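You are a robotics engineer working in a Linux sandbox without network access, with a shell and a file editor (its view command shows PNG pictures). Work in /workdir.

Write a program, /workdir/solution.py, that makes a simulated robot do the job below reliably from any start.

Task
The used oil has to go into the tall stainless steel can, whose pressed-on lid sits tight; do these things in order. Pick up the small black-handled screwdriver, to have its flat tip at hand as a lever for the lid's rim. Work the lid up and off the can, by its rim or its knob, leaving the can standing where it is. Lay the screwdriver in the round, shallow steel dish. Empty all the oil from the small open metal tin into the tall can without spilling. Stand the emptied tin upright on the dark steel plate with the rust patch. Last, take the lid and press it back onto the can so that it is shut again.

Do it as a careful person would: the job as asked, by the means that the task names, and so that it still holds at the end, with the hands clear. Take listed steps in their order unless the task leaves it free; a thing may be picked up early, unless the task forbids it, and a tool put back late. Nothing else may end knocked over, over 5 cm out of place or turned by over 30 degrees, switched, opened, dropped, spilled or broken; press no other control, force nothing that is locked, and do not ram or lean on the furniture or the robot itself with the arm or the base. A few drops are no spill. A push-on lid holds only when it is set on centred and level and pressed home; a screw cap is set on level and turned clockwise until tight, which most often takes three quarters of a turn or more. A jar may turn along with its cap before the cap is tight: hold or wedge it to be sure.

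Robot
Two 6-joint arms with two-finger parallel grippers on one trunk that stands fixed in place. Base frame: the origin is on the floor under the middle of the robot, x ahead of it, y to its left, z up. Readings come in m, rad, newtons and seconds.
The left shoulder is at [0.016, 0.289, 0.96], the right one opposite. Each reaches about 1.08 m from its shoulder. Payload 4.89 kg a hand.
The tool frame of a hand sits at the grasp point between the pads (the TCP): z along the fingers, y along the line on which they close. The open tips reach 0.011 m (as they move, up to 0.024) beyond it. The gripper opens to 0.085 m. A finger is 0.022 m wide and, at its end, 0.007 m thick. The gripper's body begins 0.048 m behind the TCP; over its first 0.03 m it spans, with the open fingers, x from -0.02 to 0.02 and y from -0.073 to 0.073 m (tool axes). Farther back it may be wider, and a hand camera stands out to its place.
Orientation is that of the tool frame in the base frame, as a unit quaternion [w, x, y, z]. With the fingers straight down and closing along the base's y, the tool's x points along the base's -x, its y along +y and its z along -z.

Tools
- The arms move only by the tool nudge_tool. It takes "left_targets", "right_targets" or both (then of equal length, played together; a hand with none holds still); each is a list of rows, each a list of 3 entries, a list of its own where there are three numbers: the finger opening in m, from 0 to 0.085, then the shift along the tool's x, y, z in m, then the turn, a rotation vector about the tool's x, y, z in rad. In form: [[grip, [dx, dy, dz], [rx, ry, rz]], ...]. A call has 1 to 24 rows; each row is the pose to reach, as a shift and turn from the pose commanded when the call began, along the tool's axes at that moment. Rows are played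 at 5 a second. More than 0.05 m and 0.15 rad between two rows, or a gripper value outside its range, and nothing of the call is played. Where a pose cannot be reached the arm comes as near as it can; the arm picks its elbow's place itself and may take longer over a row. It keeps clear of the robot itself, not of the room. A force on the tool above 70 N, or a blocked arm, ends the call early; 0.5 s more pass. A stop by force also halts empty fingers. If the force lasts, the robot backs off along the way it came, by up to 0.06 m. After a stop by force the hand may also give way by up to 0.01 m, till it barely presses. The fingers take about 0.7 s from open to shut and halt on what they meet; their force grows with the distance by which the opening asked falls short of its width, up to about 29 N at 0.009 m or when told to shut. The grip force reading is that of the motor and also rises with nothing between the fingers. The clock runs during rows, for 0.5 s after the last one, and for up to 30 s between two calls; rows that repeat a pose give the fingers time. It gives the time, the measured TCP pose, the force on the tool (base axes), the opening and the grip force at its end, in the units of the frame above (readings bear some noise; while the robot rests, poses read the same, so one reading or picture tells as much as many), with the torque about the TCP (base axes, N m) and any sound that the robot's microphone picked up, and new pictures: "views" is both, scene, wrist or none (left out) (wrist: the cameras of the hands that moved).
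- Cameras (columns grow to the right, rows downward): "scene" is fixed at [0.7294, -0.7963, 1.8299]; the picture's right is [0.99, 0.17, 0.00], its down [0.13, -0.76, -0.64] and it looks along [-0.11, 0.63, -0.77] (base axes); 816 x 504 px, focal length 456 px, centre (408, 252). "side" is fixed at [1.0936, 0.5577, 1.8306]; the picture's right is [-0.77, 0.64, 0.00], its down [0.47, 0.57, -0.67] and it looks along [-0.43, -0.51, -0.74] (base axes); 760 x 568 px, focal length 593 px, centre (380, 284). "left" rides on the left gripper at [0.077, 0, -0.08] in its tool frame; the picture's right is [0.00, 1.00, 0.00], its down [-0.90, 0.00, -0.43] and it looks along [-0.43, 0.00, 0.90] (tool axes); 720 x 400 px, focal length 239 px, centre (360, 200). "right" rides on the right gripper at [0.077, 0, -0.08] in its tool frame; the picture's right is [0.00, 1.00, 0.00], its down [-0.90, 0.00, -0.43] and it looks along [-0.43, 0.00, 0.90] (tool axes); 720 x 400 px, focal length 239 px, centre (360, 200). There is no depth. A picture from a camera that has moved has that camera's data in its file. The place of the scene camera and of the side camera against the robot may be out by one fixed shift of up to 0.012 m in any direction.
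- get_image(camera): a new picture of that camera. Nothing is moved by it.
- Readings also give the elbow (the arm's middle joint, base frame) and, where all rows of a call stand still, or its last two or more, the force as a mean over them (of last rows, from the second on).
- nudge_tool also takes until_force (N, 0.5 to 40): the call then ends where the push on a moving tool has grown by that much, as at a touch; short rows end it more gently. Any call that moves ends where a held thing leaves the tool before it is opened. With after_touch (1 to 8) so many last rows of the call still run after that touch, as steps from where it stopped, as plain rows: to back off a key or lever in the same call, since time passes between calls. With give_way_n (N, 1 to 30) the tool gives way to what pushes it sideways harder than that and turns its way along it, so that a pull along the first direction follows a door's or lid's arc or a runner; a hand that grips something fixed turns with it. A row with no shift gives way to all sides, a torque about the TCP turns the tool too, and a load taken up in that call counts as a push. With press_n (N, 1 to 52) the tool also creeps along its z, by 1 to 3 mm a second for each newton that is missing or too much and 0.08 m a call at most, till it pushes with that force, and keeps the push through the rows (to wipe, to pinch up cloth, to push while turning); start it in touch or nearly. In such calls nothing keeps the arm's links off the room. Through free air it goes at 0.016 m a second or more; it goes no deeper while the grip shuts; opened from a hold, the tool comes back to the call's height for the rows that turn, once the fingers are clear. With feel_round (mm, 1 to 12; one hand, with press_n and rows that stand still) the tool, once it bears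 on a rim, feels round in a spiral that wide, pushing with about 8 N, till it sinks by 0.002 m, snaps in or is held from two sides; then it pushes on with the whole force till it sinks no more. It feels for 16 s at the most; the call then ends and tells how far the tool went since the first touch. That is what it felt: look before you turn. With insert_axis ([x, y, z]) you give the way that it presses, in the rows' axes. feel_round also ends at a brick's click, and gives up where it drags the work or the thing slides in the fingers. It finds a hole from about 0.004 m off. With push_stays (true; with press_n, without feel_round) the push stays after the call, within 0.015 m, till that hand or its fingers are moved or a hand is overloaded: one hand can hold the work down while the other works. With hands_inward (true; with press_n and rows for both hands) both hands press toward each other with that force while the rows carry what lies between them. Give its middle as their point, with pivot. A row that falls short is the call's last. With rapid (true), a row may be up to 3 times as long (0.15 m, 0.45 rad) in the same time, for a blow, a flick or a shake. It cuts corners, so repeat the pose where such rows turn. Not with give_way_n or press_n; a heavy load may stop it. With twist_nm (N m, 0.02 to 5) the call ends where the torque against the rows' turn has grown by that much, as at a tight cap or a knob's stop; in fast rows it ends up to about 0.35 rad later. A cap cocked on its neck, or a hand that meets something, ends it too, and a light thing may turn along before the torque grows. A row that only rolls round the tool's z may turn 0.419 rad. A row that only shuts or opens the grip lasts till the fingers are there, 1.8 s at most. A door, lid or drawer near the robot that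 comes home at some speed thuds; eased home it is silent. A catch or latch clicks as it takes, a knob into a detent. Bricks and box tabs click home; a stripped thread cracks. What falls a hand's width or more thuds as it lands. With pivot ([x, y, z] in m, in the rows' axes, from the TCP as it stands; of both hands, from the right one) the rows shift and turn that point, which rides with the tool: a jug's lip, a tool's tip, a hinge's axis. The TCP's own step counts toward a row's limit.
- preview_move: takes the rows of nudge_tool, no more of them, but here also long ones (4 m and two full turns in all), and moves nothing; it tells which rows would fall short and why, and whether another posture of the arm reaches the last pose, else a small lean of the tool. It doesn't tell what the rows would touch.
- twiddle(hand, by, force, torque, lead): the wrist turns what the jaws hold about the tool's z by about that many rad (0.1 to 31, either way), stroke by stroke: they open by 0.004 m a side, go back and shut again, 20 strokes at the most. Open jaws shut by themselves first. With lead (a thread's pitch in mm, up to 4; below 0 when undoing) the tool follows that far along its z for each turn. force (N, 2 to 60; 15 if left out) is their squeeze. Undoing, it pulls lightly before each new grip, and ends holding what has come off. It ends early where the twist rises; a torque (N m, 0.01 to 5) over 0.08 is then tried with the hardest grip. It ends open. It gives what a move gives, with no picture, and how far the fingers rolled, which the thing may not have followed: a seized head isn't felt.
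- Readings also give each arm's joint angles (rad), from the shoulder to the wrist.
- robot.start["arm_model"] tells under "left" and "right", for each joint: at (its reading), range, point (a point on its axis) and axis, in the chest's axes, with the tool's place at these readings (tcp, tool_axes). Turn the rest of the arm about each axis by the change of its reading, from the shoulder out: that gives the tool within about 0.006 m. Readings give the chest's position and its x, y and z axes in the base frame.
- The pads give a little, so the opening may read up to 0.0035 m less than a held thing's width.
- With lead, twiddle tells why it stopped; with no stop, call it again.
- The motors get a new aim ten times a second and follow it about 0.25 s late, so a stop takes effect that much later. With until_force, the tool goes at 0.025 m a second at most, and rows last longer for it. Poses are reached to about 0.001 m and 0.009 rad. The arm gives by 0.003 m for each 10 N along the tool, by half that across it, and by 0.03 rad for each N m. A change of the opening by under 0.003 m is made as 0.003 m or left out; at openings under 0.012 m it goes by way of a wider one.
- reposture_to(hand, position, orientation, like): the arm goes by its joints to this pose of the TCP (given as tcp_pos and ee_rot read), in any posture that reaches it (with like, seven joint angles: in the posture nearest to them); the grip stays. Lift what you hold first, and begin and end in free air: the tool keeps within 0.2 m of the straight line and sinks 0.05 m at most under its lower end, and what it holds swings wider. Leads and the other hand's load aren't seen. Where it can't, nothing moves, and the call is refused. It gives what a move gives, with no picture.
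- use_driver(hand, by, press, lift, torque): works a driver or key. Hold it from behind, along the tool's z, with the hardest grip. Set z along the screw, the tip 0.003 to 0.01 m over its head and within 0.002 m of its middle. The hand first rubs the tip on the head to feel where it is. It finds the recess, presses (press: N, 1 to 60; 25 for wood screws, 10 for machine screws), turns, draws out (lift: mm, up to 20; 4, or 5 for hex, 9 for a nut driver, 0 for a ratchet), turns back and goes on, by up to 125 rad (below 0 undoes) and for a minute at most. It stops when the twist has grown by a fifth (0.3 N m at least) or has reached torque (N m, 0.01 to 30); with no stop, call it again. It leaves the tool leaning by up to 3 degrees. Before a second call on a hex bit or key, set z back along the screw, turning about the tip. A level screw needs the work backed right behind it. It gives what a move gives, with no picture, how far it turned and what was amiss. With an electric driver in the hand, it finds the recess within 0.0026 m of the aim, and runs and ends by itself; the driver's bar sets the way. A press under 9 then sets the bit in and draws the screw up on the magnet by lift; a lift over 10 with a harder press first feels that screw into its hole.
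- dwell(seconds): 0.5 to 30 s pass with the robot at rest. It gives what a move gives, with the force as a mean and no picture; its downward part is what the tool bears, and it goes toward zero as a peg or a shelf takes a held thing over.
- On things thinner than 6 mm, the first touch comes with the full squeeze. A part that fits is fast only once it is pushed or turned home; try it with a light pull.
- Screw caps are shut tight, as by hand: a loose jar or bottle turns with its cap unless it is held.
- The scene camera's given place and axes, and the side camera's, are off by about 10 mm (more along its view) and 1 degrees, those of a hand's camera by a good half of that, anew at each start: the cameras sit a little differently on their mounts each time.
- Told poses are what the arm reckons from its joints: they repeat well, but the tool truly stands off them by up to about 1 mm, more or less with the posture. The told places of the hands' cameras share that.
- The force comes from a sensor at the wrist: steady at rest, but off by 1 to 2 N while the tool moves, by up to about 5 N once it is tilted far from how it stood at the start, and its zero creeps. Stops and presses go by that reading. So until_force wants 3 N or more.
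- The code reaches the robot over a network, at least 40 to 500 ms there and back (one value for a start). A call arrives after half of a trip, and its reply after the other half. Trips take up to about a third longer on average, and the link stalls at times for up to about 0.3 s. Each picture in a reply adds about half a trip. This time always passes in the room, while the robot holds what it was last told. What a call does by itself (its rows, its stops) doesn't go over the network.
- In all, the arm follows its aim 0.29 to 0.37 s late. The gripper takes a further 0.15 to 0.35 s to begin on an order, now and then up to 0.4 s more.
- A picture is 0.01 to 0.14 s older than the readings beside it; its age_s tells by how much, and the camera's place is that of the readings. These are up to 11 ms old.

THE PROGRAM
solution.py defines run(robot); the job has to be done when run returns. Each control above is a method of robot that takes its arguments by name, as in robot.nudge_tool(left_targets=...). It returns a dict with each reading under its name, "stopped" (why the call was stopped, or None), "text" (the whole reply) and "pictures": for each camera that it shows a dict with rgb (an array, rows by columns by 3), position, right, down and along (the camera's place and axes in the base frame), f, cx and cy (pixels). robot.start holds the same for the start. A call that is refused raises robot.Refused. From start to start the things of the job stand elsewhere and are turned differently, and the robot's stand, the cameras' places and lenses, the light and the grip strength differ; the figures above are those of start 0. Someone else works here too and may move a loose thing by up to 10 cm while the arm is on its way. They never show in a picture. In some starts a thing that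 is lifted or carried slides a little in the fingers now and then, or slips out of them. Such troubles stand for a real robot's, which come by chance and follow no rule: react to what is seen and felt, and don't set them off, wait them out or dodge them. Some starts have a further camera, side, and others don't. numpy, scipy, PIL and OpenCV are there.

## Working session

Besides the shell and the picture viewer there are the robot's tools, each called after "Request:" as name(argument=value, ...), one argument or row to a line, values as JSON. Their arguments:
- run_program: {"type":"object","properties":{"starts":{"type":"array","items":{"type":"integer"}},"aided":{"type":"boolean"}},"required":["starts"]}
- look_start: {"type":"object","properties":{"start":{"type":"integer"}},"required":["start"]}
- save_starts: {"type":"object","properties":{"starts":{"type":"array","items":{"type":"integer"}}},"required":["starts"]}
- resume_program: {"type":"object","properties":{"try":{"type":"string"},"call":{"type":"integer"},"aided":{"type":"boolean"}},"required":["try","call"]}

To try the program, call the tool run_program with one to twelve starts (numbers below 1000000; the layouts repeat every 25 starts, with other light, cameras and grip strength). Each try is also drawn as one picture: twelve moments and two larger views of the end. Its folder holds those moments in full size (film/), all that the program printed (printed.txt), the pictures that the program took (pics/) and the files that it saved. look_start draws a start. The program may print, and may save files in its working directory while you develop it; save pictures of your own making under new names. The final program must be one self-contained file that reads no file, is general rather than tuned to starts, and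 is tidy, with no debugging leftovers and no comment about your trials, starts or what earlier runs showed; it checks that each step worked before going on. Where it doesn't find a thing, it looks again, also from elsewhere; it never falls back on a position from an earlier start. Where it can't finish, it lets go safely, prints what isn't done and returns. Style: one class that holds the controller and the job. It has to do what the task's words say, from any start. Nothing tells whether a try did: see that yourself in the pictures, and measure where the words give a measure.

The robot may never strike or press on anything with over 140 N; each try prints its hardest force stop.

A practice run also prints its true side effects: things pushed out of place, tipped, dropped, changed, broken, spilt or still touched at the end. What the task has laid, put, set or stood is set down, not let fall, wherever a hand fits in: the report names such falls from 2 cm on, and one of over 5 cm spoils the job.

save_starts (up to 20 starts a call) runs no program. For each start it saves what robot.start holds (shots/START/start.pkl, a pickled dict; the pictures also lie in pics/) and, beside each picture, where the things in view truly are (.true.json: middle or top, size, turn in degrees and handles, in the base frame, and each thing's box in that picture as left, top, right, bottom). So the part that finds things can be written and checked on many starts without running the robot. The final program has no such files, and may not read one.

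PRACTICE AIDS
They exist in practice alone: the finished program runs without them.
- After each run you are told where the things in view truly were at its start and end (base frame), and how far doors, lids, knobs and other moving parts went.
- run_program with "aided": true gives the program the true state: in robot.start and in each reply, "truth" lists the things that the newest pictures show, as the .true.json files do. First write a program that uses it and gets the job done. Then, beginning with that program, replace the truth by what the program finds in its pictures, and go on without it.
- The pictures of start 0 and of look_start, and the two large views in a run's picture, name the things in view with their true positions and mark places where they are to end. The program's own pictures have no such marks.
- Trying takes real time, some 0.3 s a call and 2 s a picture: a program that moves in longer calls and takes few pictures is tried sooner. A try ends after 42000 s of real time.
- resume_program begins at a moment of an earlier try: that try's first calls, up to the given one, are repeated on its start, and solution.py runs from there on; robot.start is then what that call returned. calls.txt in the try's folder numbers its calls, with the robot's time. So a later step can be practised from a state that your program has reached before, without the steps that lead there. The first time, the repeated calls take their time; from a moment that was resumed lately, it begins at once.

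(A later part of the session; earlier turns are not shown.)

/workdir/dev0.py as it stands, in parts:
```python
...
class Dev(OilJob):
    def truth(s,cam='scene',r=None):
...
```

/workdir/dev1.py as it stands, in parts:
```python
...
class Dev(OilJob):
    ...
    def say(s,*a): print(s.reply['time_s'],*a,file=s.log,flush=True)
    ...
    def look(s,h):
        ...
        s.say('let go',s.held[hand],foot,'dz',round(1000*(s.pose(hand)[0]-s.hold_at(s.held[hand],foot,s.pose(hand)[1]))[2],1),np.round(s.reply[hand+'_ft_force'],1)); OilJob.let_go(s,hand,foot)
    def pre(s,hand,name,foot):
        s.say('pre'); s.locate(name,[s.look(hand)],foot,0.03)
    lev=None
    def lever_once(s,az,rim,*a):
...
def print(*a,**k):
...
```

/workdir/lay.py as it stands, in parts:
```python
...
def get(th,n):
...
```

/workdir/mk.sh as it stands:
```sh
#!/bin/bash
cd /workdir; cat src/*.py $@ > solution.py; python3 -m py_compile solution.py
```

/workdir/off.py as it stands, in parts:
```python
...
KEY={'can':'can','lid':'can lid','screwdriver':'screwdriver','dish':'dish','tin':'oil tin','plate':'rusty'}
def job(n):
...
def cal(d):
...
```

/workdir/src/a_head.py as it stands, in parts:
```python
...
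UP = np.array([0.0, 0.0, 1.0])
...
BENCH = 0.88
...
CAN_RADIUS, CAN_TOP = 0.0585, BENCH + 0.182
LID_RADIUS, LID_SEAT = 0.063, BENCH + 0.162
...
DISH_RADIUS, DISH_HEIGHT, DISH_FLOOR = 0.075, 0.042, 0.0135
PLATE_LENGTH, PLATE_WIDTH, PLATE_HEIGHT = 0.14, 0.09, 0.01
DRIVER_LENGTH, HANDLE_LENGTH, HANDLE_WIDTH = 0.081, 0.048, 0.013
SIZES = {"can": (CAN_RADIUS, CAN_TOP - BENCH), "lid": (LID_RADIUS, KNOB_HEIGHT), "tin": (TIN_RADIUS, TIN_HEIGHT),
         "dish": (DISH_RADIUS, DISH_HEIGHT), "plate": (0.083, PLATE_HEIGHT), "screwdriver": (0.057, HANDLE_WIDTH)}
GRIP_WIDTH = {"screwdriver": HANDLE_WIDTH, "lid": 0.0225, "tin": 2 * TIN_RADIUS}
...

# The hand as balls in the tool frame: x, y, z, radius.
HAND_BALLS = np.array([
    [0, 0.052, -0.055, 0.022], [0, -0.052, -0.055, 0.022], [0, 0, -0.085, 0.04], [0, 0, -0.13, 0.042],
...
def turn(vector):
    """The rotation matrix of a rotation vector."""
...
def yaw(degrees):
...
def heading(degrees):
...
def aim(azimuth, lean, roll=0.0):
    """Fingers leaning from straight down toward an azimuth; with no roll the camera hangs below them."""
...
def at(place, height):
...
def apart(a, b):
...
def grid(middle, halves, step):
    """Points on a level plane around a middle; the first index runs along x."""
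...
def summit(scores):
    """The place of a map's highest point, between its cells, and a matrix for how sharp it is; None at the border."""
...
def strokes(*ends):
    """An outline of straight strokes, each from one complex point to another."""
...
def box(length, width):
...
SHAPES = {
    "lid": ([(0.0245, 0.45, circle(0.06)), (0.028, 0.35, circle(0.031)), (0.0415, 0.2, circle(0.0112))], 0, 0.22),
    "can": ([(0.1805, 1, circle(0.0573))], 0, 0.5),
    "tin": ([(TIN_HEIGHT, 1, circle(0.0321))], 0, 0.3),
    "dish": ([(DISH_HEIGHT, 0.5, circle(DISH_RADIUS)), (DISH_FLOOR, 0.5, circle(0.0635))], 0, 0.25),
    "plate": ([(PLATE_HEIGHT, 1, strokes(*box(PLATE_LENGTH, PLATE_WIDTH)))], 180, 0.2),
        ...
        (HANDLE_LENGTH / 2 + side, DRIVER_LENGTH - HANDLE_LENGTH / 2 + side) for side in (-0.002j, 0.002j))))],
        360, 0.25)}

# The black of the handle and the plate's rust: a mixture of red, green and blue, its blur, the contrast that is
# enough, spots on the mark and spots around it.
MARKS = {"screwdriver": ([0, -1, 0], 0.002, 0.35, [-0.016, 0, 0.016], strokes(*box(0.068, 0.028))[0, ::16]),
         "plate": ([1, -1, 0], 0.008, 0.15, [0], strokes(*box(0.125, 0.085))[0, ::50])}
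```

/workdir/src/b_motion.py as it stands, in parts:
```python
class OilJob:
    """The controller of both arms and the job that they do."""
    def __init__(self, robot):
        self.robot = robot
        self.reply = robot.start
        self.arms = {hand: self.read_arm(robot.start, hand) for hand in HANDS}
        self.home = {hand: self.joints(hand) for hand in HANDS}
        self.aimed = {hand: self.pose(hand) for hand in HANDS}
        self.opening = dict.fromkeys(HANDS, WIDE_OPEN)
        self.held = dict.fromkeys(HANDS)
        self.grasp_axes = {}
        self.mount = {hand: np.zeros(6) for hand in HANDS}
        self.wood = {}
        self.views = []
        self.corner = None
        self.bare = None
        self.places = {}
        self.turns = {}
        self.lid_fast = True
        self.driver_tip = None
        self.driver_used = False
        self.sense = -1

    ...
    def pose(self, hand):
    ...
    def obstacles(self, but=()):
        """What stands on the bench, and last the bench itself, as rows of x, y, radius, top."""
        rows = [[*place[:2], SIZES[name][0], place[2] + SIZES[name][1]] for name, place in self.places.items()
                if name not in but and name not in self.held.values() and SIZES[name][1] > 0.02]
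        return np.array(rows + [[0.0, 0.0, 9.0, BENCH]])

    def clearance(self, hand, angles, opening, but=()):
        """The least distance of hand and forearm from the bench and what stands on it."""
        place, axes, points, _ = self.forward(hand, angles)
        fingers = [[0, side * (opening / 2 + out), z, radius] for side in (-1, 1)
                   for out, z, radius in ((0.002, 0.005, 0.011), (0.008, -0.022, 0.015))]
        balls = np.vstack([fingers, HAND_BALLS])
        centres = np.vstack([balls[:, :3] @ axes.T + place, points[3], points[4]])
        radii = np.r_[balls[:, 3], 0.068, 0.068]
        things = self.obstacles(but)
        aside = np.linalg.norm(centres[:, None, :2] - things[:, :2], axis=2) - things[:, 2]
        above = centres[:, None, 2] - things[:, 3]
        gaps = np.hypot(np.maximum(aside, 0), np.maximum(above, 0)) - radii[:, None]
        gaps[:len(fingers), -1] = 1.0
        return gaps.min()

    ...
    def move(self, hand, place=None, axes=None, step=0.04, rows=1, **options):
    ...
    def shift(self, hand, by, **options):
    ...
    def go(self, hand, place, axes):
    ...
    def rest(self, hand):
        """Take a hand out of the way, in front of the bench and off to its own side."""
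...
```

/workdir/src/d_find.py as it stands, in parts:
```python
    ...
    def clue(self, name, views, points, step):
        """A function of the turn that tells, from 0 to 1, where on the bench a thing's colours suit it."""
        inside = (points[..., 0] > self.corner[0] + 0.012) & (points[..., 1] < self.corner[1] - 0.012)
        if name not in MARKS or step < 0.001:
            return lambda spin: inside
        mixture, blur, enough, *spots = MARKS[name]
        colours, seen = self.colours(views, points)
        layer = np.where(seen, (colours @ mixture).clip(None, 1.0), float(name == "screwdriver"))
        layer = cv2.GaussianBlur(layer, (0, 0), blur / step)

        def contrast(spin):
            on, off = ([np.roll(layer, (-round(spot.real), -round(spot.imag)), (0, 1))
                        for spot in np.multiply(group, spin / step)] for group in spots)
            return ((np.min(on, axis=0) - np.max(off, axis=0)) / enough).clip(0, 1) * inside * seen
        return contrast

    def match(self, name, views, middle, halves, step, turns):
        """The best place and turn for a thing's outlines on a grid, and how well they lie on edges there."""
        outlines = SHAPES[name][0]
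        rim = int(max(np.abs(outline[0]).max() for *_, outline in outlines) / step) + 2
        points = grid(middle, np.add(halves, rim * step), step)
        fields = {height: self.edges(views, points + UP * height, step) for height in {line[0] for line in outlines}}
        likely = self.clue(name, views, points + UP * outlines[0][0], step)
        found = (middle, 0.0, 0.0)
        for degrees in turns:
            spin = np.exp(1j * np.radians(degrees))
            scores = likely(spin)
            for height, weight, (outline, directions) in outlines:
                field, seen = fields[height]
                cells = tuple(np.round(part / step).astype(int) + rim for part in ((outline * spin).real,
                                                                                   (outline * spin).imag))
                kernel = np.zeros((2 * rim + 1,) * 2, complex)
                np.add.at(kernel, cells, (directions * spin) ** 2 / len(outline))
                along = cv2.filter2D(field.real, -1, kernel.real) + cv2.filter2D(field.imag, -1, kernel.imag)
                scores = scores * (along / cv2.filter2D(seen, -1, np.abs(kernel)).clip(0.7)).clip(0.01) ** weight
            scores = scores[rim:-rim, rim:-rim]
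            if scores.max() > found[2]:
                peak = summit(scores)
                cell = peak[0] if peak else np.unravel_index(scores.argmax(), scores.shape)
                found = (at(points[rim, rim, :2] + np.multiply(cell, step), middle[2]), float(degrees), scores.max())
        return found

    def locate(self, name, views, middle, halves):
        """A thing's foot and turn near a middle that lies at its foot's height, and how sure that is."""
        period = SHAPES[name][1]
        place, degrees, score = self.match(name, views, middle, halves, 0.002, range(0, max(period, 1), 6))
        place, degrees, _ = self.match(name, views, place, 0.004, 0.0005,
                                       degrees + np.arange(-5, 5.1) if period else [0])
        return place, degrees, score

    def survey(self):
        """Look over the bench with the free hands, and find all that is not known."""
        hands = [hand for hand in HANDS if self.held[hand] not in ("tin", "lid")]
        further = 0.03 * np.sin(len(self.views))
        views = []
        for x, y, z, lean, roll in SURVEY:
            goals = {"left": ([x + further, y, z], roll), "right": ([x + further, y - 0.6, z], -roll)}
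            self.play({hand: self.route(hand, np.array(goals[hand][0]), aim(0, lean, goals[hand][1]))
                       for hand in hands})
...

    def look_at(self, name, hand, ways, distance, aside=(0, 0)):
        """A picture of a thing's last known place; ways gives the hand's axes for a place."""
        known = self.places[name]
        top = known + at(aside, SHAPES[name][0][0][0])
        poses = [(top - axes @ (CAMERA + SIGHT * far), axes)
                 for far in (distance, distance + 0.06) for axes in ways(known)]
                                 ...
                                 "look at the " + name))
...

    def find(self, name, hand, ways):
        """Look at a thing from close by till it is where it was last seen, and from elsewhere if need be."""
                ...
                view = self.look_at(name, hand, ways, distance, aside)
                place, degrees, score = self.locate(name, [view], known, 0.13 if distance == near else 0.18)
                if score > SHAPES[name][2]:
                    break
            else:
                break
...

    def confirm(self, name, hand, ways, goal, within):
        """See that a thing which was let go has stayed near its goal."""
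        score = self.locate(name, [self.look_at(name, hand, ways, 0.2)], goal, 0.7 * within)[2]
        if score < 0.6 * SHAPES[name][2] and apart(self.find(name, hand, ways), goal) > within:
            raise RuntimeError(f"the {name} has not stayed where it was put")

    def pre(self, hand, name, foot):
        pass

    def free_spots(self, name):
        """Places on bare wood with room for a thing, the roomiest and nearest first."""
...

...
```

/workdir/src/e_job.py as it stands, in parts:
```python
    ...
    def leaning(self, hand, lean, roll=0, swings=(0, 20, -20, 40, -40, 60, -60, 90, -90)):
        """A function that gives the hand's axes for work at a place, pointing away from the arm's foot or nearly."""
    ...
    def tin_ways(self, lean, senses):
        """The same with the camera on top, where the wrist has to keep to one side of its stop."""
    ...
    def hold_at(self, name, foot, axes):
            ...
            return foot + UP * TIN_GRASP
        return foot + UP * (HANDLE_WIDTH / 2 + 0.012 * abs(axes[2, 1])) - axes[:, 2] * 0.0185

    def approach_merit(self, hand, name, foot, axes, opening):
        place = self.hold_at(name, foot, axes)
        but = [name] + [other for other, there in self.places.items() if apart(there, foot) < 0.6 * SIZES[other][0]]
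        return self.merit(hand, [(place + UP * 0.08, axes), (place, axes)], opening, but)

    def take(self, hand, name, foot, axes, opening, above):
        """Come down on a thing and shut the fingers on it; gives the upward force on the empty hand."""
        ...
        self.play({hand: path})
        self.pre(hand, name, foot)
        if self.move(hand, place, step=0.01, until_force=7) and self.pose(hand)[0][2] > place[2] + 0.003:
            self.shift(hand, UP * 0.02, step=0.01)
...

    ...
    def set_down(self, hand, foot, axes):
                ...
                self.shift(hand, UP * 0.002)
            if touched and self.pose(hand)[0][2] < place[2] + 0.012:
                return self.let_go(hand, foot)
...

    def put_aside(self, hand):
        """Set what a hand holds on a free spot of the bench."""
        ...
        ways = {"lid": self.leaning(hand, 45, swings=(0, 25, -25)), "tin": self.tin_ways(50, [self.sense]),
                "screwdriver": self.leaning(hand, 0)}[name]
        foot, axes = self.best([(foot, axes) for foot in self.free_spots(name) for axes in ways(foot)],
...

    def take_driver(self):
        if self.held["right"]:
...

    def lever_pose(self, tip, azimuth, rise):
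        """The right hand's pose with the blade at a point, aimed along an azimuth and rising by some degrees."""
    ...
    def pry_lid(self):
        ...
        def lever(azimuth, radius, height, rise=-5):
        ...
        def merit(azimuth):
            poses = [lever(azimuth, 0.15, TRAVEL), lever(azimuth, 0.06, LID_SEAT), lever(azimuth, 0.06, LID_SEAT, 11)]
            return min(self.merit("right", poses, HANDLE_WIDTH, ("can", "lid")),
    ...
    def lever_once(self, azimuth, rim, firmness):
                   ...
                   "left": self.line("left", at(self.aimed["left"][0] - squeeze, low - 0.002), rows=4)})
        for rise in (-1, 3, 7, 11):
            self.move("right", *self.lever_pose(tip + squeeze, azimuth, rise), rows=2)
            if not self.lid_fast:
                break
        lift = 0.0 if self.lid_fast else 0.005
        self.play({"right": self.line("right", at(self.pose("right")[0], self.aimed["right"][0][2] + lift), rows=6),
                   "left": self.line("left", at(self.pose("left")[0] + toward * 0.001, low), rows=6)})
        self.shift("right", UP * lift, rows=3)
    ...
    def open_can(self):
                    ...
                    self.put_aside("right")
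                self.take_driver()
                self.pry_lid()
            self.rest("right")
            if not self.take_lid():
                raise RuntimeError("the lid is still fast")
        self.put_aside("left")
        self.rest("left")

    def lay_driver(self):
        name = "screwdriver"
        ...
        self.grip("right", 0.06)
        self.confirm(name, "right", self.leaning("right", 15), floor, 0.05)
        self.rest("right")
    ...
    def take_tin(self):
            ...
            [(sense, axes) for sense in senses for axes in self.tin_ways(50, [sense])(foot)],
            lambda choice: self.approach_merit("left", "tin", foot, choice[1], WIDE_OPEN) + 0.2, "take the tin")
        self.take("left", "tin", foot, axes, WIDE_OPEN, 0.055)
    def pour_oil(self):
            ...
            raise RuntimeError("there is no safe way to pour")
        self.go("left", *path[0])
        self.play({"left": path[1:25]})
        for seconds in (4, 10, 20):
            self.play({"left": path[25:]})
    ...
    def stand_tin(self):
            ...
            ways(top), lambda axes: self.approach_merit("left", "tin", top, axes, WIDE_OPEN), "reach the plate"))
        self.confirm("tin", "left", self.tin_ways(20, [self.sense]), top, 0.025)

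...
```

```bash
cd /workdir && cp -r src src_bak_035 && python3 - <<'E'
def sub(p,a,b):
    t=open(p).read(); assert t.count(a)==1,(p,a,t.count(a)); open(p,'w').write(t.replace(a,b))
H,M,F,J='src/a_head.py','src/b_motion.py','src/d_find.py','src/e_job.py'
sub(H,'''        360, 0.25)}''','''        360, 0.22)}''')
sub(H,'''# enough, spots on the mark and spots around it.
MARKS = {"screwdriver": ([0, -1, 0], 0.002, 0.35, [-0.016, 0, 0.016], strokes(*box(0.068, 0.028))[0, ::16]),
         "plate": ([1, -1, 0], 0.008, 0.15, [0], strokes(*box(0.125, 0.085))[0, ::50])}''',
'''# enough, spots on the mark, spots around it, and how those are summed up.
MARKS = {"screwdriver": ([0, -1, 0], 0.002, 0.35, [-0.016, 0, 0.016], strokes(*box(0.068, 0.028))[0, ::16], np.mean),
         "plate": ([1, -1, 0], 0.008, 0.15, [0], strokes(*box(0.125, 0.085))[0, ::50], np.max)}''')
sub(F,'mixture, blur, enough, *spots = MARKS[name]','mixture, blur, enough, *spots, summary = MARKS[name]')
sub(F,'np.max(off, axis=0)','summary(off, axis=0)')
sub(F,'''        """The best place and turn for a thing's outlines on a grid, and how well they lie on edges there."""''',
'''        """Places on a grid and turns at which a thing's outlines lie on edges, and how well; the best come first."""''')
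sub(F,'''        found = (middle, 0.0, 0.0)
''','''        found = []
''')
sub(F,'''            if scores.max() > found[2]:
                peak = summit(scores)
                cell = peak[0] if peak else np.unravel_index(scores.argmax(), scores.shape)
                found = (at(points[rim, rim, :2] + np.multiply(cell, step), middle[2]), float(degrees), scores.max())
        return found
''','''            peak = summit(scores)
            cell = peak[0] if peak else np.unravel_index(scores.argmax(), scores.shape)
            found.append((at(points[rim, rim, :2] + np.multiply(cell, step), middle[2]), float(degrees), scores.max()))
        return sorted((each for i, each in enumerate(found) if each[2] >= max(
            found[i - 1][2], found[(i + 1) % len(found)][2])), key=lambda each: -each[2])

    def driver_likeness(self, views, place, degrees):
        """How much a place shows a dark handle with sharp sides and a thin shaft before it, from 0 to 1."""
        strip = grid([0.017, 0, HANDLE_WIDTH / 2], (0.037, 0.012), 0.0005)
        x, y = strip[:, 0, 0], strip[0, :, 1]
        colours, seen = self.colours(views, strip @ yaw(degrees).T + place)
        handle, neck = colours[x < 0.02, :, 1], colours[np.abs(x - 0.028) < 0.002, :, 1]
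        sides = [(handle[:, np.abs(side * y - 0.01) < 0.0012].mean(axis=1)
                  - handle[:, np.abs(side * y - 0.0025) < 0.0027].mean(axis=1)).clip(0, 0.35).mean() / 0.35
                 for side in (-1, 1)]
        end = neck[:, np.abs(np.abs(y) - 0.005) < 0.0014].mean(axis=0).min() - handle[-6:, np.abs(y) < 0.005].mean()
        across = colours[x > 0.028].mean(axis=0)
        bends = np.abs(across[6:] + across[:-6] - 2 * across[3:-3]).max(axis=1)
        on, off = bends[np.abs(y[3:-3]) < 0.0032].mean(), bends[np.abs(y[3:-3]) > 0.0048].mean()
        return np.prod(sides) * np.interp(end, (0, 0.3), (0.6, 1)) * on / (on + off + 0.04) * seen.mean() ** 4
''')
sub(F,'''        period = SHAPES[name][1]
        place, degrees, score = self.match(name, views, middle, halves, 0.002, range(0, max(period, 1), 6))
        place, degrees, _ = self.match(name, views, place, 0.004, 0.0005,
                                       degrees + np.arange(-5, 5.1) if period else [0])
        return place, degrees, score
''','''        period, found = SHAPES[name][1], []
        for place, degrees, score in self.match(name, views, middle, halves, 0.002, range(0, max(period, 1), 6))[:6]:
            place, degrees, fit = self.match(name, views, place, 0.004, 0.0005,
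                                             degrees + np.arange(-5, 5.1) if period else [0])[0]
            if name != "screwdriver":
                return place, degrees, score
            found.append((place, degrees, fit * self.driver_likeness(views, place, degrees)))
        return max(found, key=lambda each: each[2])
''')
sub(F,'''                place, degrees, score = self.locate(name, [view], known, 0.13 if distance == near else 0.18)
''','''                place, degrees, score = self.locate(name, [view], known, 0.13 if distance == near else 0.18)
                if self.grounded(name, place)[2] != place[2]:
                    place, degrees, score = self.locate(name, [view], self.grounded(name, place), 0.02)
''')
sub(F,'''    def look_at(self''','''    def grounded(self, name, place):
        """A place at the height of what a loose thing lies on there."""
        if name not in GRIP_WIDTH or place[2] == LID_SEAT:
            return place
        if "dish" in self.places and apart(place, self.places["dish"]) < 0.065:
            return at(place, BENCH + DISH_FLOOR)
        on_plate = "plate" in self.places and np.all(np.abs(
            (place - self.places["plate"]) @ yaw(self.turns["plate"]))[:2] < (PLATE_LENGTH / 2, PLATE_WIDTH / 2))
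        return at(place, BENCH + PLATE_HEIGHT * on_plate)

    def look_at(self''')
sub(F,'''    def confirm(self, name, hand, ways, goal, within):
        """See that a thing which was let go has stayed near its goal."""
        score = self.locate(name, [self.look_at(name, hand, ways, 0.2)], goal, 0.7 * within)[2]
        if score < 0.6 * SHAPES[name][2] and apart(self.find(name, hand, ways), goal) > within:
            raise RuntimeError(f"the {name} has not stayed where it was put")

    def pre(self, hand, name, foot):
        pass
''','''    def unmoved(self, name, view):
        """Whether a picture shows a thing's outline where it was last seen."""
        return self.match(name, [view], self.places[name], 0.006, 0.0005, [self.turns.get(name, 0)])[0][2] > 0.0

    def check(self, name, hand):
        """Stop short of a thing that no longer shows, unless a better look has just found it there after all."""
        if apart(self.places[name], self.doubted) > 0.005 and not self.unmoved(name, self.look(hand)):
            self.doubted = self.places[name]
            raise RuntimeError(f"the {name} seems to have been moved")

    def confirm(self, name, base, hand, ways, within):
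        """See that a thing which was let go has stayed near the middle of its base."""
        view = self.look_at(name, hand, ways, 0.2)
        if not self.unmoved(base, view):
            self.find(base, hand, ways)
        goal = at(self.places[base], self.places[name][2])
        if (self.locate(name, [view], goal, 0.7 * within)[2] < 0.6 * SHAPES[name][2]
                and apart(self.find(name, hand, ways), goal) > within):
            raise RuntimeError(f"the {name} has not stayed where it was put")
''')
sub(M,'''        self.lid_fast = True
        self.driver_tip''','''        self.doubted = UP
        self.lid_fast = True
        self.driver_tip''')
sub(M,'''        """What stands on the bench, and last the bench itself, as rows of x, y, radius, top."""
        rows = [[*place[:2], SIZES[name][0], place[2] + SIZES[name][1]] for name, place in self.places.items()
                if name not in but and name not in self.held.values() and SIZES[name][1] > 0.02]
        return np.array(rows + [[0.0, 0.0, 9.0, BENCH]])''',
'''        """What stands on the bench, and last the bench itself, as rows of x, y, radius, top, wall thickness."""
        rows = [[*place[:2], SIZES[name][0], place[2] + SIZES[name][1], 0.009 if name == "dish" else 9.0]
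                for name, place in self.places.items()
                if name not in but and name not in self.held.values() and SIZES[name][1] > 0.02]
        return np.array(rows + [[0.0, 0.0, 9.0, BENCH, 9.0]])''')
sub(M,'''        fingers = [[0, side * (opening / 2 + out), z, radius] for side in (-1, 1)
                   for out, z, radius in ((0.002, 0.005, 0.011), (0.008, -0.022, 0.015))]''',
'''        fingers = [[x, side * (opening / 2 + out), z, radius] for side in (-1, 1) for x in (-0.006, 0.006)
                   for out, z, radius in FINGER_BALLS]''')
sub(M,'''        above = centres[:, None, 2] - things[:, 3]
        gaps = np.hypot(np.maximum(aside, 0), np.maximum(above, 0)) - radii[:, None]''',
'''        aside, above = np.maximum(aside, -aside - things[:, 4]), centres[:, None, 2] - things[:, 3]
        gaps = np.hypot(np.maximum(aside, 0), np.maximum(above, 0)) - radii[:, None]''')
sub(H,'''# The hand as balls in the tool frame: x, y, z, radius.
''','''# The hand as balls in the tool frame: x, y, z, radius; a finger's have their y from its pad, and no x.
FINGER_BALLS = ((0.003, 0.008, 0.006), (0.006, -0.014, 0.008), (0.014, -0.034, 0.013))
''')
sub(J,'''        return foot + UP * (HANDLE_WIDTH / 2 + 0.012 * abs(axes[2, 1])) - axes[:, 2] * 0.0185''',
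'''        return foot + UP * (HANDLE_WIDTH / 2 + np.abs(axes[2, :2]) @ (0.009, 0.012)) - axes[:, 2] * 0.0185''')
sub(J,'''        but = [name] + [other for other, there in self.places.items() if apart(there, foot) < 0.6 * SIZES[other][0]]
''','''        but = (name, "can") if foot[2] == LID_SEAT else (name,)
''')
sub(J,'''        self.pre(hand, name, foot)
''','''        if name != "screwdriver":
            self.check(name, hand)
''')
sub(J,'''            if touched and self.pose(hand)[0][2] < place[2] + 0.012:''','''            if touched and -0.006 < self.pose(hand)[0][2] - place[2] < 0.012:''')
sub(J,'''                "screwdriver": self.leaning(hand, 0)}[name]''','''                "screwdriver": lambda _: [yaw(by) @ self.grasp_axes[hand] for by in (0, 60, -60, 120, -120, 180)]}[name]''')
t=open(J).read(); a=t.index('    def take_driver'); b=t.index('    def lever_pose')
open(J,'w').write(t[:a]+'''    def driver_ways(self, pitches, leans):
        """The hand's axes for a grasp across the screwdriver, tilted along and around its shaft."""
        shaft = self.turns["screwdriver"]
        return [turn(heading(shaft) * np.radians(lean)) @ aim(shaft + flip, pitch)
                for pitch in pitches for lean in leans for flip in (0, 180)]

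    def take_driver(self):
        """Take the screwdriver from above; from a tight place it is first taken aslant and moved to a free one."""
        name = "screwdriver"
        for _ in range(2):
            if self.held["right"]:
                return
            self.opening["right"] = 0.06
            handle = self.find(name, "right", lambda place: self.driver_ways([0], [0])
                               + self.leaning("right", 15)(place) + self.leaning("right", 35)(place))
            shaft = heading(self.turns[name])
            foot = handle + shaft * 0.0085

            def merit(axes):
                return self.approach_merit("right", name, foot, axes, 0.022)

            ways = self.driver_ways([0], (0, 5, -5, 10, -10))
            tight = max(map(merit, ways)) < 0.1
            if tight:
                ways = self.driver_ways((0, 20, -20, 35, -35, -50, -62), (0, 10, -10, 18, -18, 25, -25))
            axes = self.best(ways, lambda axes: 2 * merit(axes), "take the screwdriver")
            self.take("right", name, foot, axes, 0.022, 0.05)
            tip = handle + shaft * (DRIVER_LENGTH - HANDLE_LENGTH / 2) + UP * HANDLE_WIDTH / 2
            self.driver_tip = axes.T @ (tip - self.aimed["right"][0])
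            self.driver_used = tight
            self.shift("right", UP * 0.05, step=0.015)
            if tight:
                self.put_aside("right")
        if not self.held["right"]:
            raise RuntimeError("there is no room to take the screwdriver well")

'''+t[b:])
sub(J,'lever(azimuth, 0.06, LID_SEAT, 11)]','lever(azimuth, 0.06, LID_SEAT, 17)]')
sub(J,'''        for rise in (-1, 3, 7, 11):
            self.move("right", *self.lever_pose(tip + squeeze, azimuth, rise), rows=2)
            if not self.lid_fast:
                break
        lift = 0.0 if self.lid_fast else 0.005
''','''        for rise in (3, 11):
            self.move("right", *self.lever_pose(tip + squeeze, azimuth, rise), rows=4)
            if not self.lid_fast:
                self.move("right", *self.lever_pose(tip + squeeze, azimuth, rise / 2 + 11), rows=4)
                break
        lift = 0.0 if self.lid_fast else 0.005
''')
sub(J,'''self.aimed["right"][0][2] + lift), rows=6),''','''self.aimed["right"][0][2] + lift), rows=10),''')
sub(J,'''toward * 0.001, low), rows=6)})''','''toward * 0.001, low), rows=10)})''')
sub(J,'''        self.take_driver()
        ways = self.leaning("right", 0)
        floor = self.find("dish", "right", self.leaning("right", 15)) + UP * DISH_FLOOR
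        axes = self.best(ways(floor), lambda axes: self.approach_merit("right", name, floor, axes, 0.03) + 0.3,
                         "reach into the dish")''','''        try:
            self.take_driver()
        except RuntimeError:
            if self.held["right"] or self.places.get(name, UP)[2] != BENCH + DISH_FLOOR:
                raise
            return self.rest("right")
        floor = self.find("dish", "right", self.leaning("right", 15)) + UP * DISH_FLOOR
        axes = self.best(self.leaning("right", 0)(floor),
                         lambda axes: self.approach_merit("right", name, floor, axes, 0.03), "reach into the dish")''')
sub(J,'''self.confirm(name, "right", self.leaning("right", 15), floor, 0.05)''','''self.confirm(name, "dish", "right", self.leaning("right", 15), 0.05)''')
sub(J,'''self.confirm("tin", "left", self.tin_ways(20, [self.sense]), top, 0.025)''','''self.confirm("tin", "plate", "left", self.tin_ways(20, [self.sense]), 0.025)''')
sub(J,'''WIDE_OPEN) + 0.2, "take the tin")''','''WIDE_OPEN), "take the tin")''')
sub(J,'''        self.go("left", *path[0])
''','''        self.go("left", *path[0])
        self.check("can", "left")
''')
sub('dev1.py','''    def pre(s,hand,name,foot):
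        s.say('pre'); s.locate(name,[s.look(hand)],foot,0.03)
''','''    def unmoved(s,name,view):
        f=lambda d:s.match(name,[view],s.places[name]+d,0.006,0.0005,[s.turns.get(name,0)])[0][2]
        s.say('unmoved',len(s.dump)-1,name,'%.2f'%f(0),'off',*['%.2f'%max(f(heading(a)*r) for a in range(0,360,60)) for r in (0.02,0.06)])
        return OilJob.unmoved(s,name,view)
    def best(s,choices,merit,what):
        c=OilJob.best(choices,merit,what); m=merit(c)
        if m<0.6: s.say('tight',what,round(m,2))
        return c
''')
E
./mk.sh dev1.py && cat > mc.py <<'E'
"share of screwdriver poses near can / dish that can be taken"
from off import *
from multiprocessing import Pool
def one(n):
    s=job(n); th=truth(n); rng=np.random.default_rng(n); out=[]
    for k in ('can','dish','tin','plate'): s.places[k]=at(get(th,KEY[k])['centre'],BENCH)
    s.places['lid']=at(s.places['can'],LID_SEAT)
    for k,R in (('can',CAN_RADIUS),('dish',0.068),('in',0)):
      c=0
      while c<6:
        a=rng.uniform(240,360) if k=='can' else rng.uniform(0,360); d=R+rng.uniform(0.007,0.07) if R else 0.055*rng.random()**.5; y=rng.uniform(0,360)
        o=s.places['dish' if k=='in' else k]; h=o+heading(a)*d; ds=[apart(h+heading(y)*t,o) for t in np.linspace(-0.024,0.057,9)]
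        if (min(ds)<R+0.005 if R else max(ds)>0.064) or h[0]<0.56 or h[0]>0.88: continue
        c+=1; s.turns['screwdriver']=y; foot=at(h+heading(y)*0.0085,BENCH+(0 if R else DISH_FLOOR)); f=lambda ax:s.approach_merit('right','screwdriver',foot,ax,0.022)
        m0=max(map(f,s.driver_ways([0],(0,5,-5,10,-10)))); m1=m0 if m0>=0.1 else max(map(f,s.driver_ways((0,20,-20,35,-35,-50,-62),(0,10,-10,18,-18,25,-25))))
        out.append((k,d-R,m0,m1,abs((y-a+90)%180-90)))
    return out
if __name__=='__main__':
    R=sum(Pool(2).map(one,range(25)),[])
    for k in ('can','dish','in'):
        r=np.array([x[1:] for x in R if x[0]==k])
        for lo,hi in ((0,0.02),(0.02,0.035),(0.035,0.05),(0.05,0.08)):
            q=r[(r[:,0]>lo)&(r[:,0]<=hi)]
            if len(q): print(k,lo,hi,len(q),'upright %.2f any %.2f'%((q[:,1]>=0.1).mean(),(q[:,2]>0).mean()))
E
time python3 mc.py
```

```text
can 0 0.02 23 upright 0.00 any 0.30
can 0.02 0.035 29 upright 0.00 any 0.62
can 0.035 0.05 43 upright 0.09 any 0.91
can 0.05 0.08 55 upright 0.49 any 0.96
dish 0 0.02 13 upright 0.00 any 0.38
dish 0.02 0.035 33 upright 0.48 any 0.94
dish 0.035 0.05 53 upright 1.00 any 1.00
dish 0.05 0.08 51 upright 1.00 any 1.00
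in 0 0.02 42 upright 1.00 any 1.00
in 0.02 0.035 59 upright 1.00 any 1.00
in 0.035 0.05 49 upright 0.92 any 1.00
real	0m23.284s
user	0m45.465s
sys	0m0.127s
```

```bash
cd /workdir && cat > um.py <<'E'
from off import *
from multiprocessing import Pool
cv2.setNumThreads(1)
def one(d):
    n,s,V,T=cal(d); out=[]
    for i,v in enumerate(V):
        if not v['tag']: continue
        nm,mid,pl,held=v['tag']; s.places=dict(pl); prev=V[i-1]['tag']
        if nm in('tin','lid') and prev and prev[0]==nm and v['tool'][0][2]<mid[2]+0.1 and not held['left']: name=nm
        elif nm=='tin' and mid[2]>BENCH+0.005: name='plate'
        elif nm=='screwdriver' and mid[2]>BENCH+0.005: name='dish'
        else: continue
        f=lambda d:s.match(name,[v],s.places[name]+d,0.006,0.0005,[T[name]['yaw'] if name=='plate' else 0])[0][2]
        out.append((name,n,f(0),*[max(f(heading(a)*r) for a in range(0,360,60)) for r in (0.02,0.06)]))
    return out
if __name__=='__main__':
    R=sum(Pool(2).map(one,sorted(glob.glob('runs/035*'))),[])
    for k in ('lid','tin','plate','dish'):
        r=np.array([x[2:] for x in R if x[0]==k]); print(k,len(r),'true',np.sort(r[:,0]).round(2),'off',r[:,1:].max(0).round(2))
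E
python3 um.py
```

```text
lid 18 true [0.16 0.17 0.19 0.2  0.2  0.2  0.22 0.23 0.24 0.24 0.26 0.26 0.28 0.3  0.31 0.32 0.32 0.37] off [0.11 0.07]
tin 8 true [0.5  0.56 0.64 0.64 0.64 0.7  0.7  0.71] off [0.32 0.11]
plate 8 true [0.21 0.22 0.24 0.24 0.29 0.34 0.38 0.4 ] off [0.21 0.12]
dish 8 true [0.5  0.57 0.58 0.59 0.61 0.63 0.63 0.63] off [0.19 0.04]
```

```bash
cd /workdir && python3 - <<'E'
def sub(p,a,b):
    t=open(p).read(); assert t.count(a)==1,(p,a,t.count(a)); open(p,'w').write(t.replace(a,b))
H,M,F,J='src/a_head.py','src/b_motion.py','src/d_find.py','src/e_job.py'
t=open(F).read(); a=t.index('    def unmoved'); b=t.index('    def free_spots')
open(F,'w').write(t[:a]+'''    def check(self, name, view):
        """Stop where a picture does not show a thing in its place, unless a better look found it there after all."""
        known = self.places[name]
        fit = self.match(name, [view], known, 0.006, 0.0005, [self.turns.get(name, 0)])[0][2]
        if fit < UNMOVED[name] and apart(known, self.doubted) > 0.005:
            self.doubted = known
            raise RuntimeError(f"the {name} seems to have been moved")

    def confirm(self, name, base, hand, ways, within):
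        """See that a thing which was let go has stayed near the middle of its base."""
        view, goal = self.look_at(name, hand, ways, 0.2), at(self.places[base], self.places[name][2])
        self.check(base, view)
        if (self.locate(name, [view], goal, 0.7 * within)[2] < 0.6 * SHAPES[name][2]
                and apart(self.find(name, hand, ways), goal) > within):
            raise RuntimeError(f"the {name} has not stayed where it was put")

'''+t[b:])
sub(H,'''# The black of the handle''','''# The fit of its outlines from which a half hidden thing counts as still in its place.
UNMOVED = {"lid": 0.12, "can": 0.1, "tin": 0.35, "dish": 0.3, "plate": 0.15}

# The black of the handle''')
sub(J,'self.check(name, hand)','self.check(name, self.look(hand))')
sub(J,'self.check("can", "left")','self.check("can", self.look("left"))')
sub('dev1.py','def unmoved(','def check(');sub('dev1.py','OilJob.unmoved','OilJob.check');sub('dev1.py',"[0][2]\n        s.say('unmoved'","[0][2]\n        s.say('check'")
E
./mk.sh dev1.py; cat > sm.sh <<'E'
for d in $@; do echo "== ${d##*runs/}: $(grep -E "lever |heard" $d/log.txt | grep -v '>>>' | awk '{$1="";printf "%s|",$0}' | sed "s/\['heard: //g; s/'\]//g; s/lever //g; s/ 1\.0[0-9]* / /g") $(grep ' check ' $d/log.txt | awk '{printf "%s %s/%s ",$4,$5,$7}') $(tail -1 $d/calls.txt | cut -d' ' -f2)s"; grep -E '>>>|tight|DROP|STOP' $d/log.txt | grep -v 'job is done' | cut -c1-130; done
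E
```

```text
(no output)
```

Request:
run_program(
  starts=[3,19,20,21,23,22,5,11],
  aided=true,
)

```text
start 3: the program ran to its end; ended at 306 s after 151 calls; force stops 0; side effects: none; picture: runs/039_start3/film.png
truly, at the start (base frame, m): small screwdriver middle [0.61, -0.34, 0.886], turned 40.0 degrees; stainless rag can middle [0.71, 0.01, 0.971], turned -106.0 degrees; steel parts dish middle [0.621, -0.497, 0.901], turned -121.0 degrees; open oil tin middle [0.621, 0.227, 0.901], turned 53.0 degrees; rusty steel plate middle [0.683, 0.39, 0.885], turned 27.0 degrees; rag can lid middle [0.71, 0.01, 1.064], turned -106.0 degrees
truly, at the end (base frame, m): small screwdriver middle [0.621, -0.496, 0.9], turned -8.0 degrees; stainless rag can middle [0.713, 0.01, 0.971], turned -106.0 degrees; steel parts dish middle [0.621, -0.497, 0.901], turned -121.0 degrees; open oil tin middle [0.683, 0.391, 0.911], turned 69.0 degrees; rusty steel plate middle [0.683, 0.39, 0.885], turned 27.0 degrees; rag can lid middle [0.713, 0.01, 1.064], turned -106.0 degrees; aluminium workpiece middle [0.53, -0.765, 1.023], turned -90.0 degrees; vice jaw middle [0.518, -0.763, 0.955], slid to -0.0004 (shut -0.036, open 0.07)
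truly, parts that move: lamp lower arm turns from -10 (shut) to 14 (open) degrees: -0 at the start, -0 to -0 on the way, -0 at the end; vice jaw slides from -36 (shut) to 70 (open) mm: -0.4 at the start, -0.4 to -0.4 on the way, -0.4 at the end; vice tommy bar slides from 0 (shut) to 132 (open) mm: -0 at the start, -0 to -0 on the way, -0 at the end; vice handle turns from 0 (shut) to 360 (open) degrees: -39.4 at the start, -39.4 to -39.4 on the way, -39.4 at the end
The job is done.

start 19: the program ran to its end; ended at 348 s after 163 calls; force stops 0; side effects: none; picture: runs/039_start19/film.png
truly, at the start (base frame, m): small screwdriver middle [0.701, -0.125, 0.886], turned -35.0 degrees; stainless rag can middle [0.751, 0.034, 0.971], turned 83.0 degrees; steel parts dish middle [0.776, -0.362, 0.901], turned 78.0 degrees; open oil tin middle [0.817, 0.271, 0.901], turned -15.0 degrees; rusty steel plate middle [0.731, 0.574, 0.885], turned 77.0 degrees; rag can lid middle [0.751, 0.034, 1.064], turned 83.0 degrees
truly, at the end (base frame, m): small screwdriver middle [0.772, -0.362, 0.9], turned 5.0 degrees; stainless rag can middle [0.754, 0.032, 0.971], turned 85.0 degrees; steel parts dish middle [0.776, -0.362, 0.901], turned 78.0 degrees; open oil tin middle [0.729, 0.575, 0.911], turned 45.0 degrees; rusty steel plate middle [0.731, 0.574, 0.885], turned 77.0 degrees; rag can lid middle [0.754, 0.032, 1.064], turned 77.0 degrees; aluminium workpiece middle [0.58, -0.715, 1.023], turned -90.0 degrees; vice jaw middle [0.568, -0.713, 0.955], slid to -0.0004 (shut -0.036, open 0.07); vice handle middle [0.474, -0.712, 0.933], turned to -39.4 degrees (shut 0.0, open 360.0); vice tommy bar middle [0.471, -0.67, 0.882], slid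 to -0.0 (shut 0.0, open 0.132)
truly, parts that move: vice jaw slides from -36 (shut) to 70 (open) mm: -0.4 at the start, -0.4 to -0.4 on the way, -0.4 at the end; vice handle turns from 0 (shut) to 360 (open) degrees: -39.4 at the start, -39.4 to -39.4 on the way, -39.4 at the end; vice tommy bar slides from 0 (shut) to 132 (open) mm: -0 at the start, -0 to -0 on the way, -0 at the end
The job is done.

start 20: the program ran to its end; ended at 443 s after 193 calls; force stops 0; side effects: none; picture: runs/039_start20/film.png
truly, at the start (base frame, m): small screwdriver middle [0.701, -0.106, 0.886], turned -29.0 degrees; stainless rag can middle [0.775, 0.071, 0.971], turned 65.0 degrees; steel parts dish middle [0.773, -0.248, 0.901], turned -26.0 degrees; open oil tin middle [0.748, 0.211, 0.901], turned 70.0 degrees; rusty steel plate middle [0.783, 0.361, 0.885], turned 84.0 degrees; rag can lid middle [0.775, 0.071, 1.064], turned 65.0 degrees
truly, at the end (base frame, m): small screwdriver middle [0.766, -0.25, 0.9], turned 13.0 degrees; stainless rag can middle [0.777, 0.067, 0.971], turned 65.0 degrees; steel parts dish middle [0.773, -0.248, 0.901], turned -26.0 degrees; open oil tin middle [0.773, 0.366, 0.911], turned -100.0 degrees; rusty steel plate middle [0.783, 0.361, 0.885], turned 84.0 degrees; rag can lid middle [0.777, 0.067, 1.064], turned 65.0 degrees; aluminium workpiece middle [0.58, -0.715, 1.023], turned -90.0 degrees; vice jaw middle [0.568, -0.713, 0.955], slid to -0.0004 (shut -0.036, open 0.07); vice handle middle [0.474, -0.712, 0.933], turned to -39.4 degrees (shut 0.0, open 360.0); vice tommy bar middle [0.471, -0.67, 0.882], slid to -0.0 (shut 0.0, open 0.132)
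truly, parts that move: vice jaw slides from -36 (shut) to 70 (open) mm: -0.4 at the start, -0.4 to -0.4 on the way, -0.4 at the end; vice handle turns from 0 (shut) to 360 (open) degrees: -39.4 at the start, -39.4 to -39.4 on the way, -39.4 at the end; vice tommy bar slides from 0 (shut) to 132 (open) mm: -0 at the start, -0 to -0 on the way, -0 at the end
Trouble with picking up the screwdriver: the fingers missed the screwdriver.
Trouble with standing the tin on the plate: the tin slipped out of the left hand.
The job is done.

start 21: the program ran to its end; ended at 430 s after 172 calls; force stops 0; side effects: spilled 24 ml or g; rag can was pushed out of place; oil tin was dropped, not set down; something was spilt; picture: runs/039_start21/film.png
truly, at the start (base frame, m): small screwdriver middle [0.73, -0.107, 0.886], turned 168.0 degrees; stainless rag can middle [0.81, 0.115, 0.971], turned 100.0 degrees; steel parts dish middle [0.817, -0.452, 0.901], turned 104.0 degrees; open oil tin middle [0.715, 0.241, 0.901], turned -66.0 degrees; rusty steel plate middle [0.843, 0.368, 0.885], turned -71.0 degrees; rag can lid middle [0.81, 0.115, 1.064], turned 100.0 degrees
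truly, at the end (base frame, m): small screwdriver middle [0.814, -0.451, 0.9], turned 177.0 degrees; stainless rag can middle [0.797, 0.16, 0.971], turned 47.0 degrees; steel parts dish middle [0.817, -0.452, 0.901], turned 104.0 degrees; open oil tin middle [0.837, 0.34, 0.911], turned -46.0 degrees; rusty steel plate middle [0.843, 0.368, 0.885], turned -71.0 degrees; rag can lid middle [0.839, -0.198, 0.902], turned 111.0 degrees; bright steel plate middle [0.975, 0.325, 0.886], turned -101.0 degrees; scratched aluminium plate middle [1.025, 0.525, 0.886], turned -52.0 degrees; oil brush middle [1.105, 0.25, 0.886], turned -107.0 degrees; aluminium workpiece middle [0.63, -0.715, 1.023], turned -90.0 degrees; wire brush middle [1.185, 0.338, 0.894], turned -99.0 degrees; vice handle middle [0.524, -0.713, 0.933], turned to -39.4 degrees (shut 0.0, open 360.0); vice jaw middle [0.618, -0.713, 0.955], slid to -0.0004 (shut -0.036, open 0.07); sanding block middle [1.17, 0.55, 0.895], turned -142.0 degrees; vice tommy bar middle [0.521, -0.67, 0.882], slid to -0.0 (shut 0.0, open 0.132); rough steel block middle [0.98, -0.01, 0.895], turned -90.0 degrees
truly, parts that move: vice jaw slides from -36 (shut) to 70 (open) mm: -0.4 at the start, -0.4 to -0.4 on the way, -0.4 at the end; vice handle turns from 0 (shut) to 360 (open) degrees: -39.4 at the start, -39.4 to -39.4 on the way, -39.4 at the end; vice tommy bar slides from 0 (shut) to 132 (open) mm: -0 at the start, -0 to -0 on the way, -0 at the end
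Trouble with picking up the screwdriver: the fingers missed the screwdriver.
Trouble with standing the tin on the plate: the tin did not come to rest where it should.
Trouble with standing the tin on the plate: the tin did not come to rest where it should.
Trouble with standing the tin on the plate: the tin did not come to rest where it should.
Trouble with standing the tin on the plate: the tin did not come to rest where it should.
Trouble with standing the tin on the plate: the tin did not come to rest where it should.
The left hand is not clear: the tin slipped out of the left hand.
Not done: standing the tin on the plate, shutting the can.

start 23: the program ran to its end; ended at 338 s after 151 calls; force stops 0; side effects: none; picture: runs/039_start23/film.png
truly, at the start (base frame, m): small screwdriver middle [0.634, -0.241, 0.886], turned -31.0 degrees; stainless rag can middle [0.791, -0.005, 0.971], turned 83.0 degrees; steel parts dish middle [0.808, -0.503, 0.901], turned 132.0 degrees; open oil tin middle [0.642, 0.067, 0.901], turned -153.0 degrees; rusty steel plate middle [0.739, 0.32, 0.885], turned -160.0 degrees; rag can lid middle [0.791, -0.005, 1.064], turned 83.0 degrees
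truly, at the end (base frame, m): small screwdriver middle [0.807, -0.503, 0.9], turned -7.0 degrees; stainless rag can middle [0.794, -0.006, 0.971], turned 85.0 degrees; steel parts dish middle [0.808, -0.503, 0.901], turned 132.0 degrees; open oil tin middle [0.738, 0.32, 0.911], turned -130.0 degrees; rusty steel plate middle [0.739, 0.32, 0.885], turned -160.0 degrees; rag can lid middle [0.794, -0.006, 1.064], turned 83.0 degrees; aluminium workpiece middle [0.58, -0.765, 1.023], turned -90.0 degrees; vice jaw middle [0.568, -0.763, 0.955], slid to -0.0004 (shut -0.036, open 0.07); vice handle middle [0.474, -0.762, 0.933], turned to -39.4 degrees (shut 0.0, open 360.0)
truly, parts that move: vice jaw slides from -36 (shut) to 70 (open) mm: -0.4 at the start, -0.4 to -0.4 on the way, -0.4 at the end; vice handle turns from 0 (shut) to 360 (open) degrees: -39.4 at the start, -39.4 to -39.4 on the way, -39.4 at the end
The job is done.

start 22: the program ran to its end; ended at 184 s after 72 calls; force stops 0; side effects: none; picture: runs/039_start22/film.png
truly, at the start (base frame, m): small screwdriver middle [0.699, -0.319, 0.886], turned 138.0 degrees; stainless rag can middle [0.816, -0.134, 0.971], turned 76.0 degrees; steel parts dish middle [0.713, -0.461, 0.901], turned 84.0 degrees; open oil tin middle [0.633, 0.1, 0.901], turned -111.0 degrees; rusty steel plate middle [0.77, 0.338, 0.885], turned 170.0 degrees; rag can lid middle [0.816, -0.134, 1.064], turned 76.0 degrees
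truly, at the end (base frame, m): small screwdriver middle [0.654, -0.196, 0.886], turned 146.0 degrees; stainless rag can middle [0.816, -0.134, 0.971], turned 76.0 degrees; steel parts dish middle [0.713, -0.461, 0.901], turned 84.0 degrees; open oil tin middle [0.633, 0.1, 0.901], turned -111.0 degrees; rusty steel plate middle [0.77, 0.338, 0.885], turned 170.0 degrees; rag can lid middle [0.816, -0.134, 1.064], turned 76.0 degrees; aluminium workpiece middle [0.58, -0.765, 1.023], turned -90.0 degrees; vice jaw middle [0.568, -0.762, 0.955], slid to -0.0004 (shut -0.036, open 0.07); vice handle middle [0.474, -0.762, 0.933], turned to -39.4 degrees (shut 0.0, open 360.0)
truly, parts that move: vice jaw slides from -36 (shut) to 70 (open) mm: -0.4 at the start, -0.4 to -0.4 on the way, -0.4 at the end; vice handle turns from 0 (shut) to 360 (open) degrees: -39.4 at the start, -39.4 to -39.4 on the way, -39.4 at the end
Trouble with picking up the screwdriver: the fingers missed the screwdriver.
Trouble with taking the lid off: there is no safe way to look at the lid.
Trouble with taking the lid off: there is no safe way to look at the lid.
Trouble with taking the lid off: there is no safe way to look at the lid.
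Trouble with taking the lid off: there is no safe way to look at the lid.
Trouble with taking the lid off: there is no safe way to look at the lid.
Not done: taking the lid off, laying the screwdriver in the dish, pouring the oil, standing the tin on the plate, shutting the can.

start 5: the program ran to its end; ended at 174 s after 81 calls; force stops 0; side effects: small driver is still touched; picture: runs/039_start5/film.png
truly, at the start (base frame, m): small screwdriver middle [0.578, -0.289, 0.886], turned -85.0 degrees; stainless rag can middle [0.649, -0.092, 0.971], turned 47.0 degrees; steel parts dish middle [0.686, -0.28, 0.901], turned 81.0 degrees; open oil tin middle [0.674, 0.133, 0.901], turned 49.0 degrees; rusty steel plate middle [0.624, 0.413, 0.885], turned 42.0 degrees; rag can lid middle [0.649, -0.092, 1.064], turned 47.0 degrees
truly, at the end (base frame, m): small screwdriver middle [0.639, -0.465, 0.937], turned -83.0 degrees; stainless rag can middle [0.649, -0.095, 0.971], turned 45.0 degrees; steel parts dish middle [0.686, -0.28, 0.901], turned 81.0 degrees; open oil tin middle [0.674, 0.133, 0.901], turned 49.0 degrees; rusty steel plate middle [0.624, 0.413, 0.885], turned 42.0 degrees; rag can lid middle [0.61, -0.396, 0.964], turned 47.0 degrees; medium buffing disc middle [0.872, -0.385, 0.885], turned -90.0 degrees; fine buffing disc middle [0.922, -0.425, 0.885], turned -90.0 degrees; coarse buffing disc middle [0.895, -0.275, 0.885], turned -90.0 degrees; tarnished steel bar middle [0.965, -0.53, 0.889], turned -82.0 degrees; vice jaw middle [0.518, -0.813, 0.955], slid to -0.0004 (shut -0.036, open 0.07); aluminium workpiece middle [0.53, -0.815, 1.023], turned -90.0 degrees; tarnished brass block middle [0.995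, -0.365, 0.89], turned -128.0 degrees; chalk jar lid middle [0.843, -0.779, 0.933], turned -90.0 degrees; chalk dust jar middle [0.843, -0.779, 0.909], turned -90.0 degrees; vice tommy bar middle [0.421, -0.77, 0.882], slid to -0.0 (shut 0.0, open 0.132)
truly, parts that move: vice jaw slides from -36 (shut) to 70 (open) mm: -0.4 at the start, -0.4 to -0.4 on the way, -0.4 at the end; vice tommy bar slides from 0 (shut) to 132 (open) mm: -0 at the start, -0 to -0 on the way, -0 at the end
Trouble with taking the lid off: the lid did not come to rest where it should.
Trouble with taking the lid off: there is no safe way to put the lid down.
Trouble with taking the lid off: there is no safe way to put the lid down.
Trouble with taking the lid off: there is no safe way to put the lid down.
Trouble with taking the lid off: there is no safe way to put the lid down.
The left hand is not clear: there is no safe way to put the lid down.
The right hand is not clear: the screwdriver did not come to rest where it should.
Not done: taking the lid off, laying the screwdriver in the dish, pouring the oil, standing the tin on the plate, shutting the can.

start 11: the program ran to its end; ended at 345 s after 151 calls; force stops 0; side effects: none; picture: runs/039_start11/film.png
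truly, at the start (base frame, m): small screwdriver middle [0.701, -0.187, 0.886], turned -60.0 degrees; stainless rag can middle [0.736, -0.017, 0.971], turned 35.0 degrees; steel parts dish middle [0.744, -0.345, 0.901], turned 11.0 degrees; open oil tin middle [0.696, 0.154, 0.901], turned 155.0 degrees; rusty steel plate middle [0.749, 0.507, 0.885], turned -95.0 degrees; rag can lid middle [0.736, -0.017, 1.064], turned 35.0 degrees
truly, at the end (base frame, m): small screwdriver middle [0.745, -0.346, 0.9], turned 6.0 degrees; stainless rag can middle [0.74, -0.018, 0.971], turned 38.0 degrees; steel parts dish middle [0.744, -0.345, 0.901], turned 11.0 degrees; open oil tin middle [0.747, 0.509, 0.911], turned -174.0 degrees; rusty steel plate middle [0.749, 0.507, 0.885], turned -95.0 degrees; rag can lid middle [0.74, -0.018, 1.064], turned 37.0 degrees; aluminium workpiece middle [0.58, -0.715, 1.023], turned -90.0 degrees; vice jaw middle [0.568, -0.713, 0.955], slid to -0.0004 (shut -0.036, open 0.07); vice handle middle [0.474, -0.712, 0.933], turned to -39.4 degrees (shut 0.0, open 360.0); vice tommy bar middle [0.471, -0.67, 0.882], slid to -0.0 (shut 0.0, open 0.132)
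truly, parts that move: vice jaw slides from -36 (shut) to 70 (open) mm: -0.4 at the start, -0.4 to -0.4 on the way, -0.4 at the end; vice handle turns from 0 (shut) to 360 (open) degrees: -39.4 at the start, -39.4 to -39.4 on the way, -39.4 at the end; vice tommy bar slides from 0 (shut) to 132 (open) mm: -0 at the start, -0 to -0 on the way, -0 at the end
The job is done.
```

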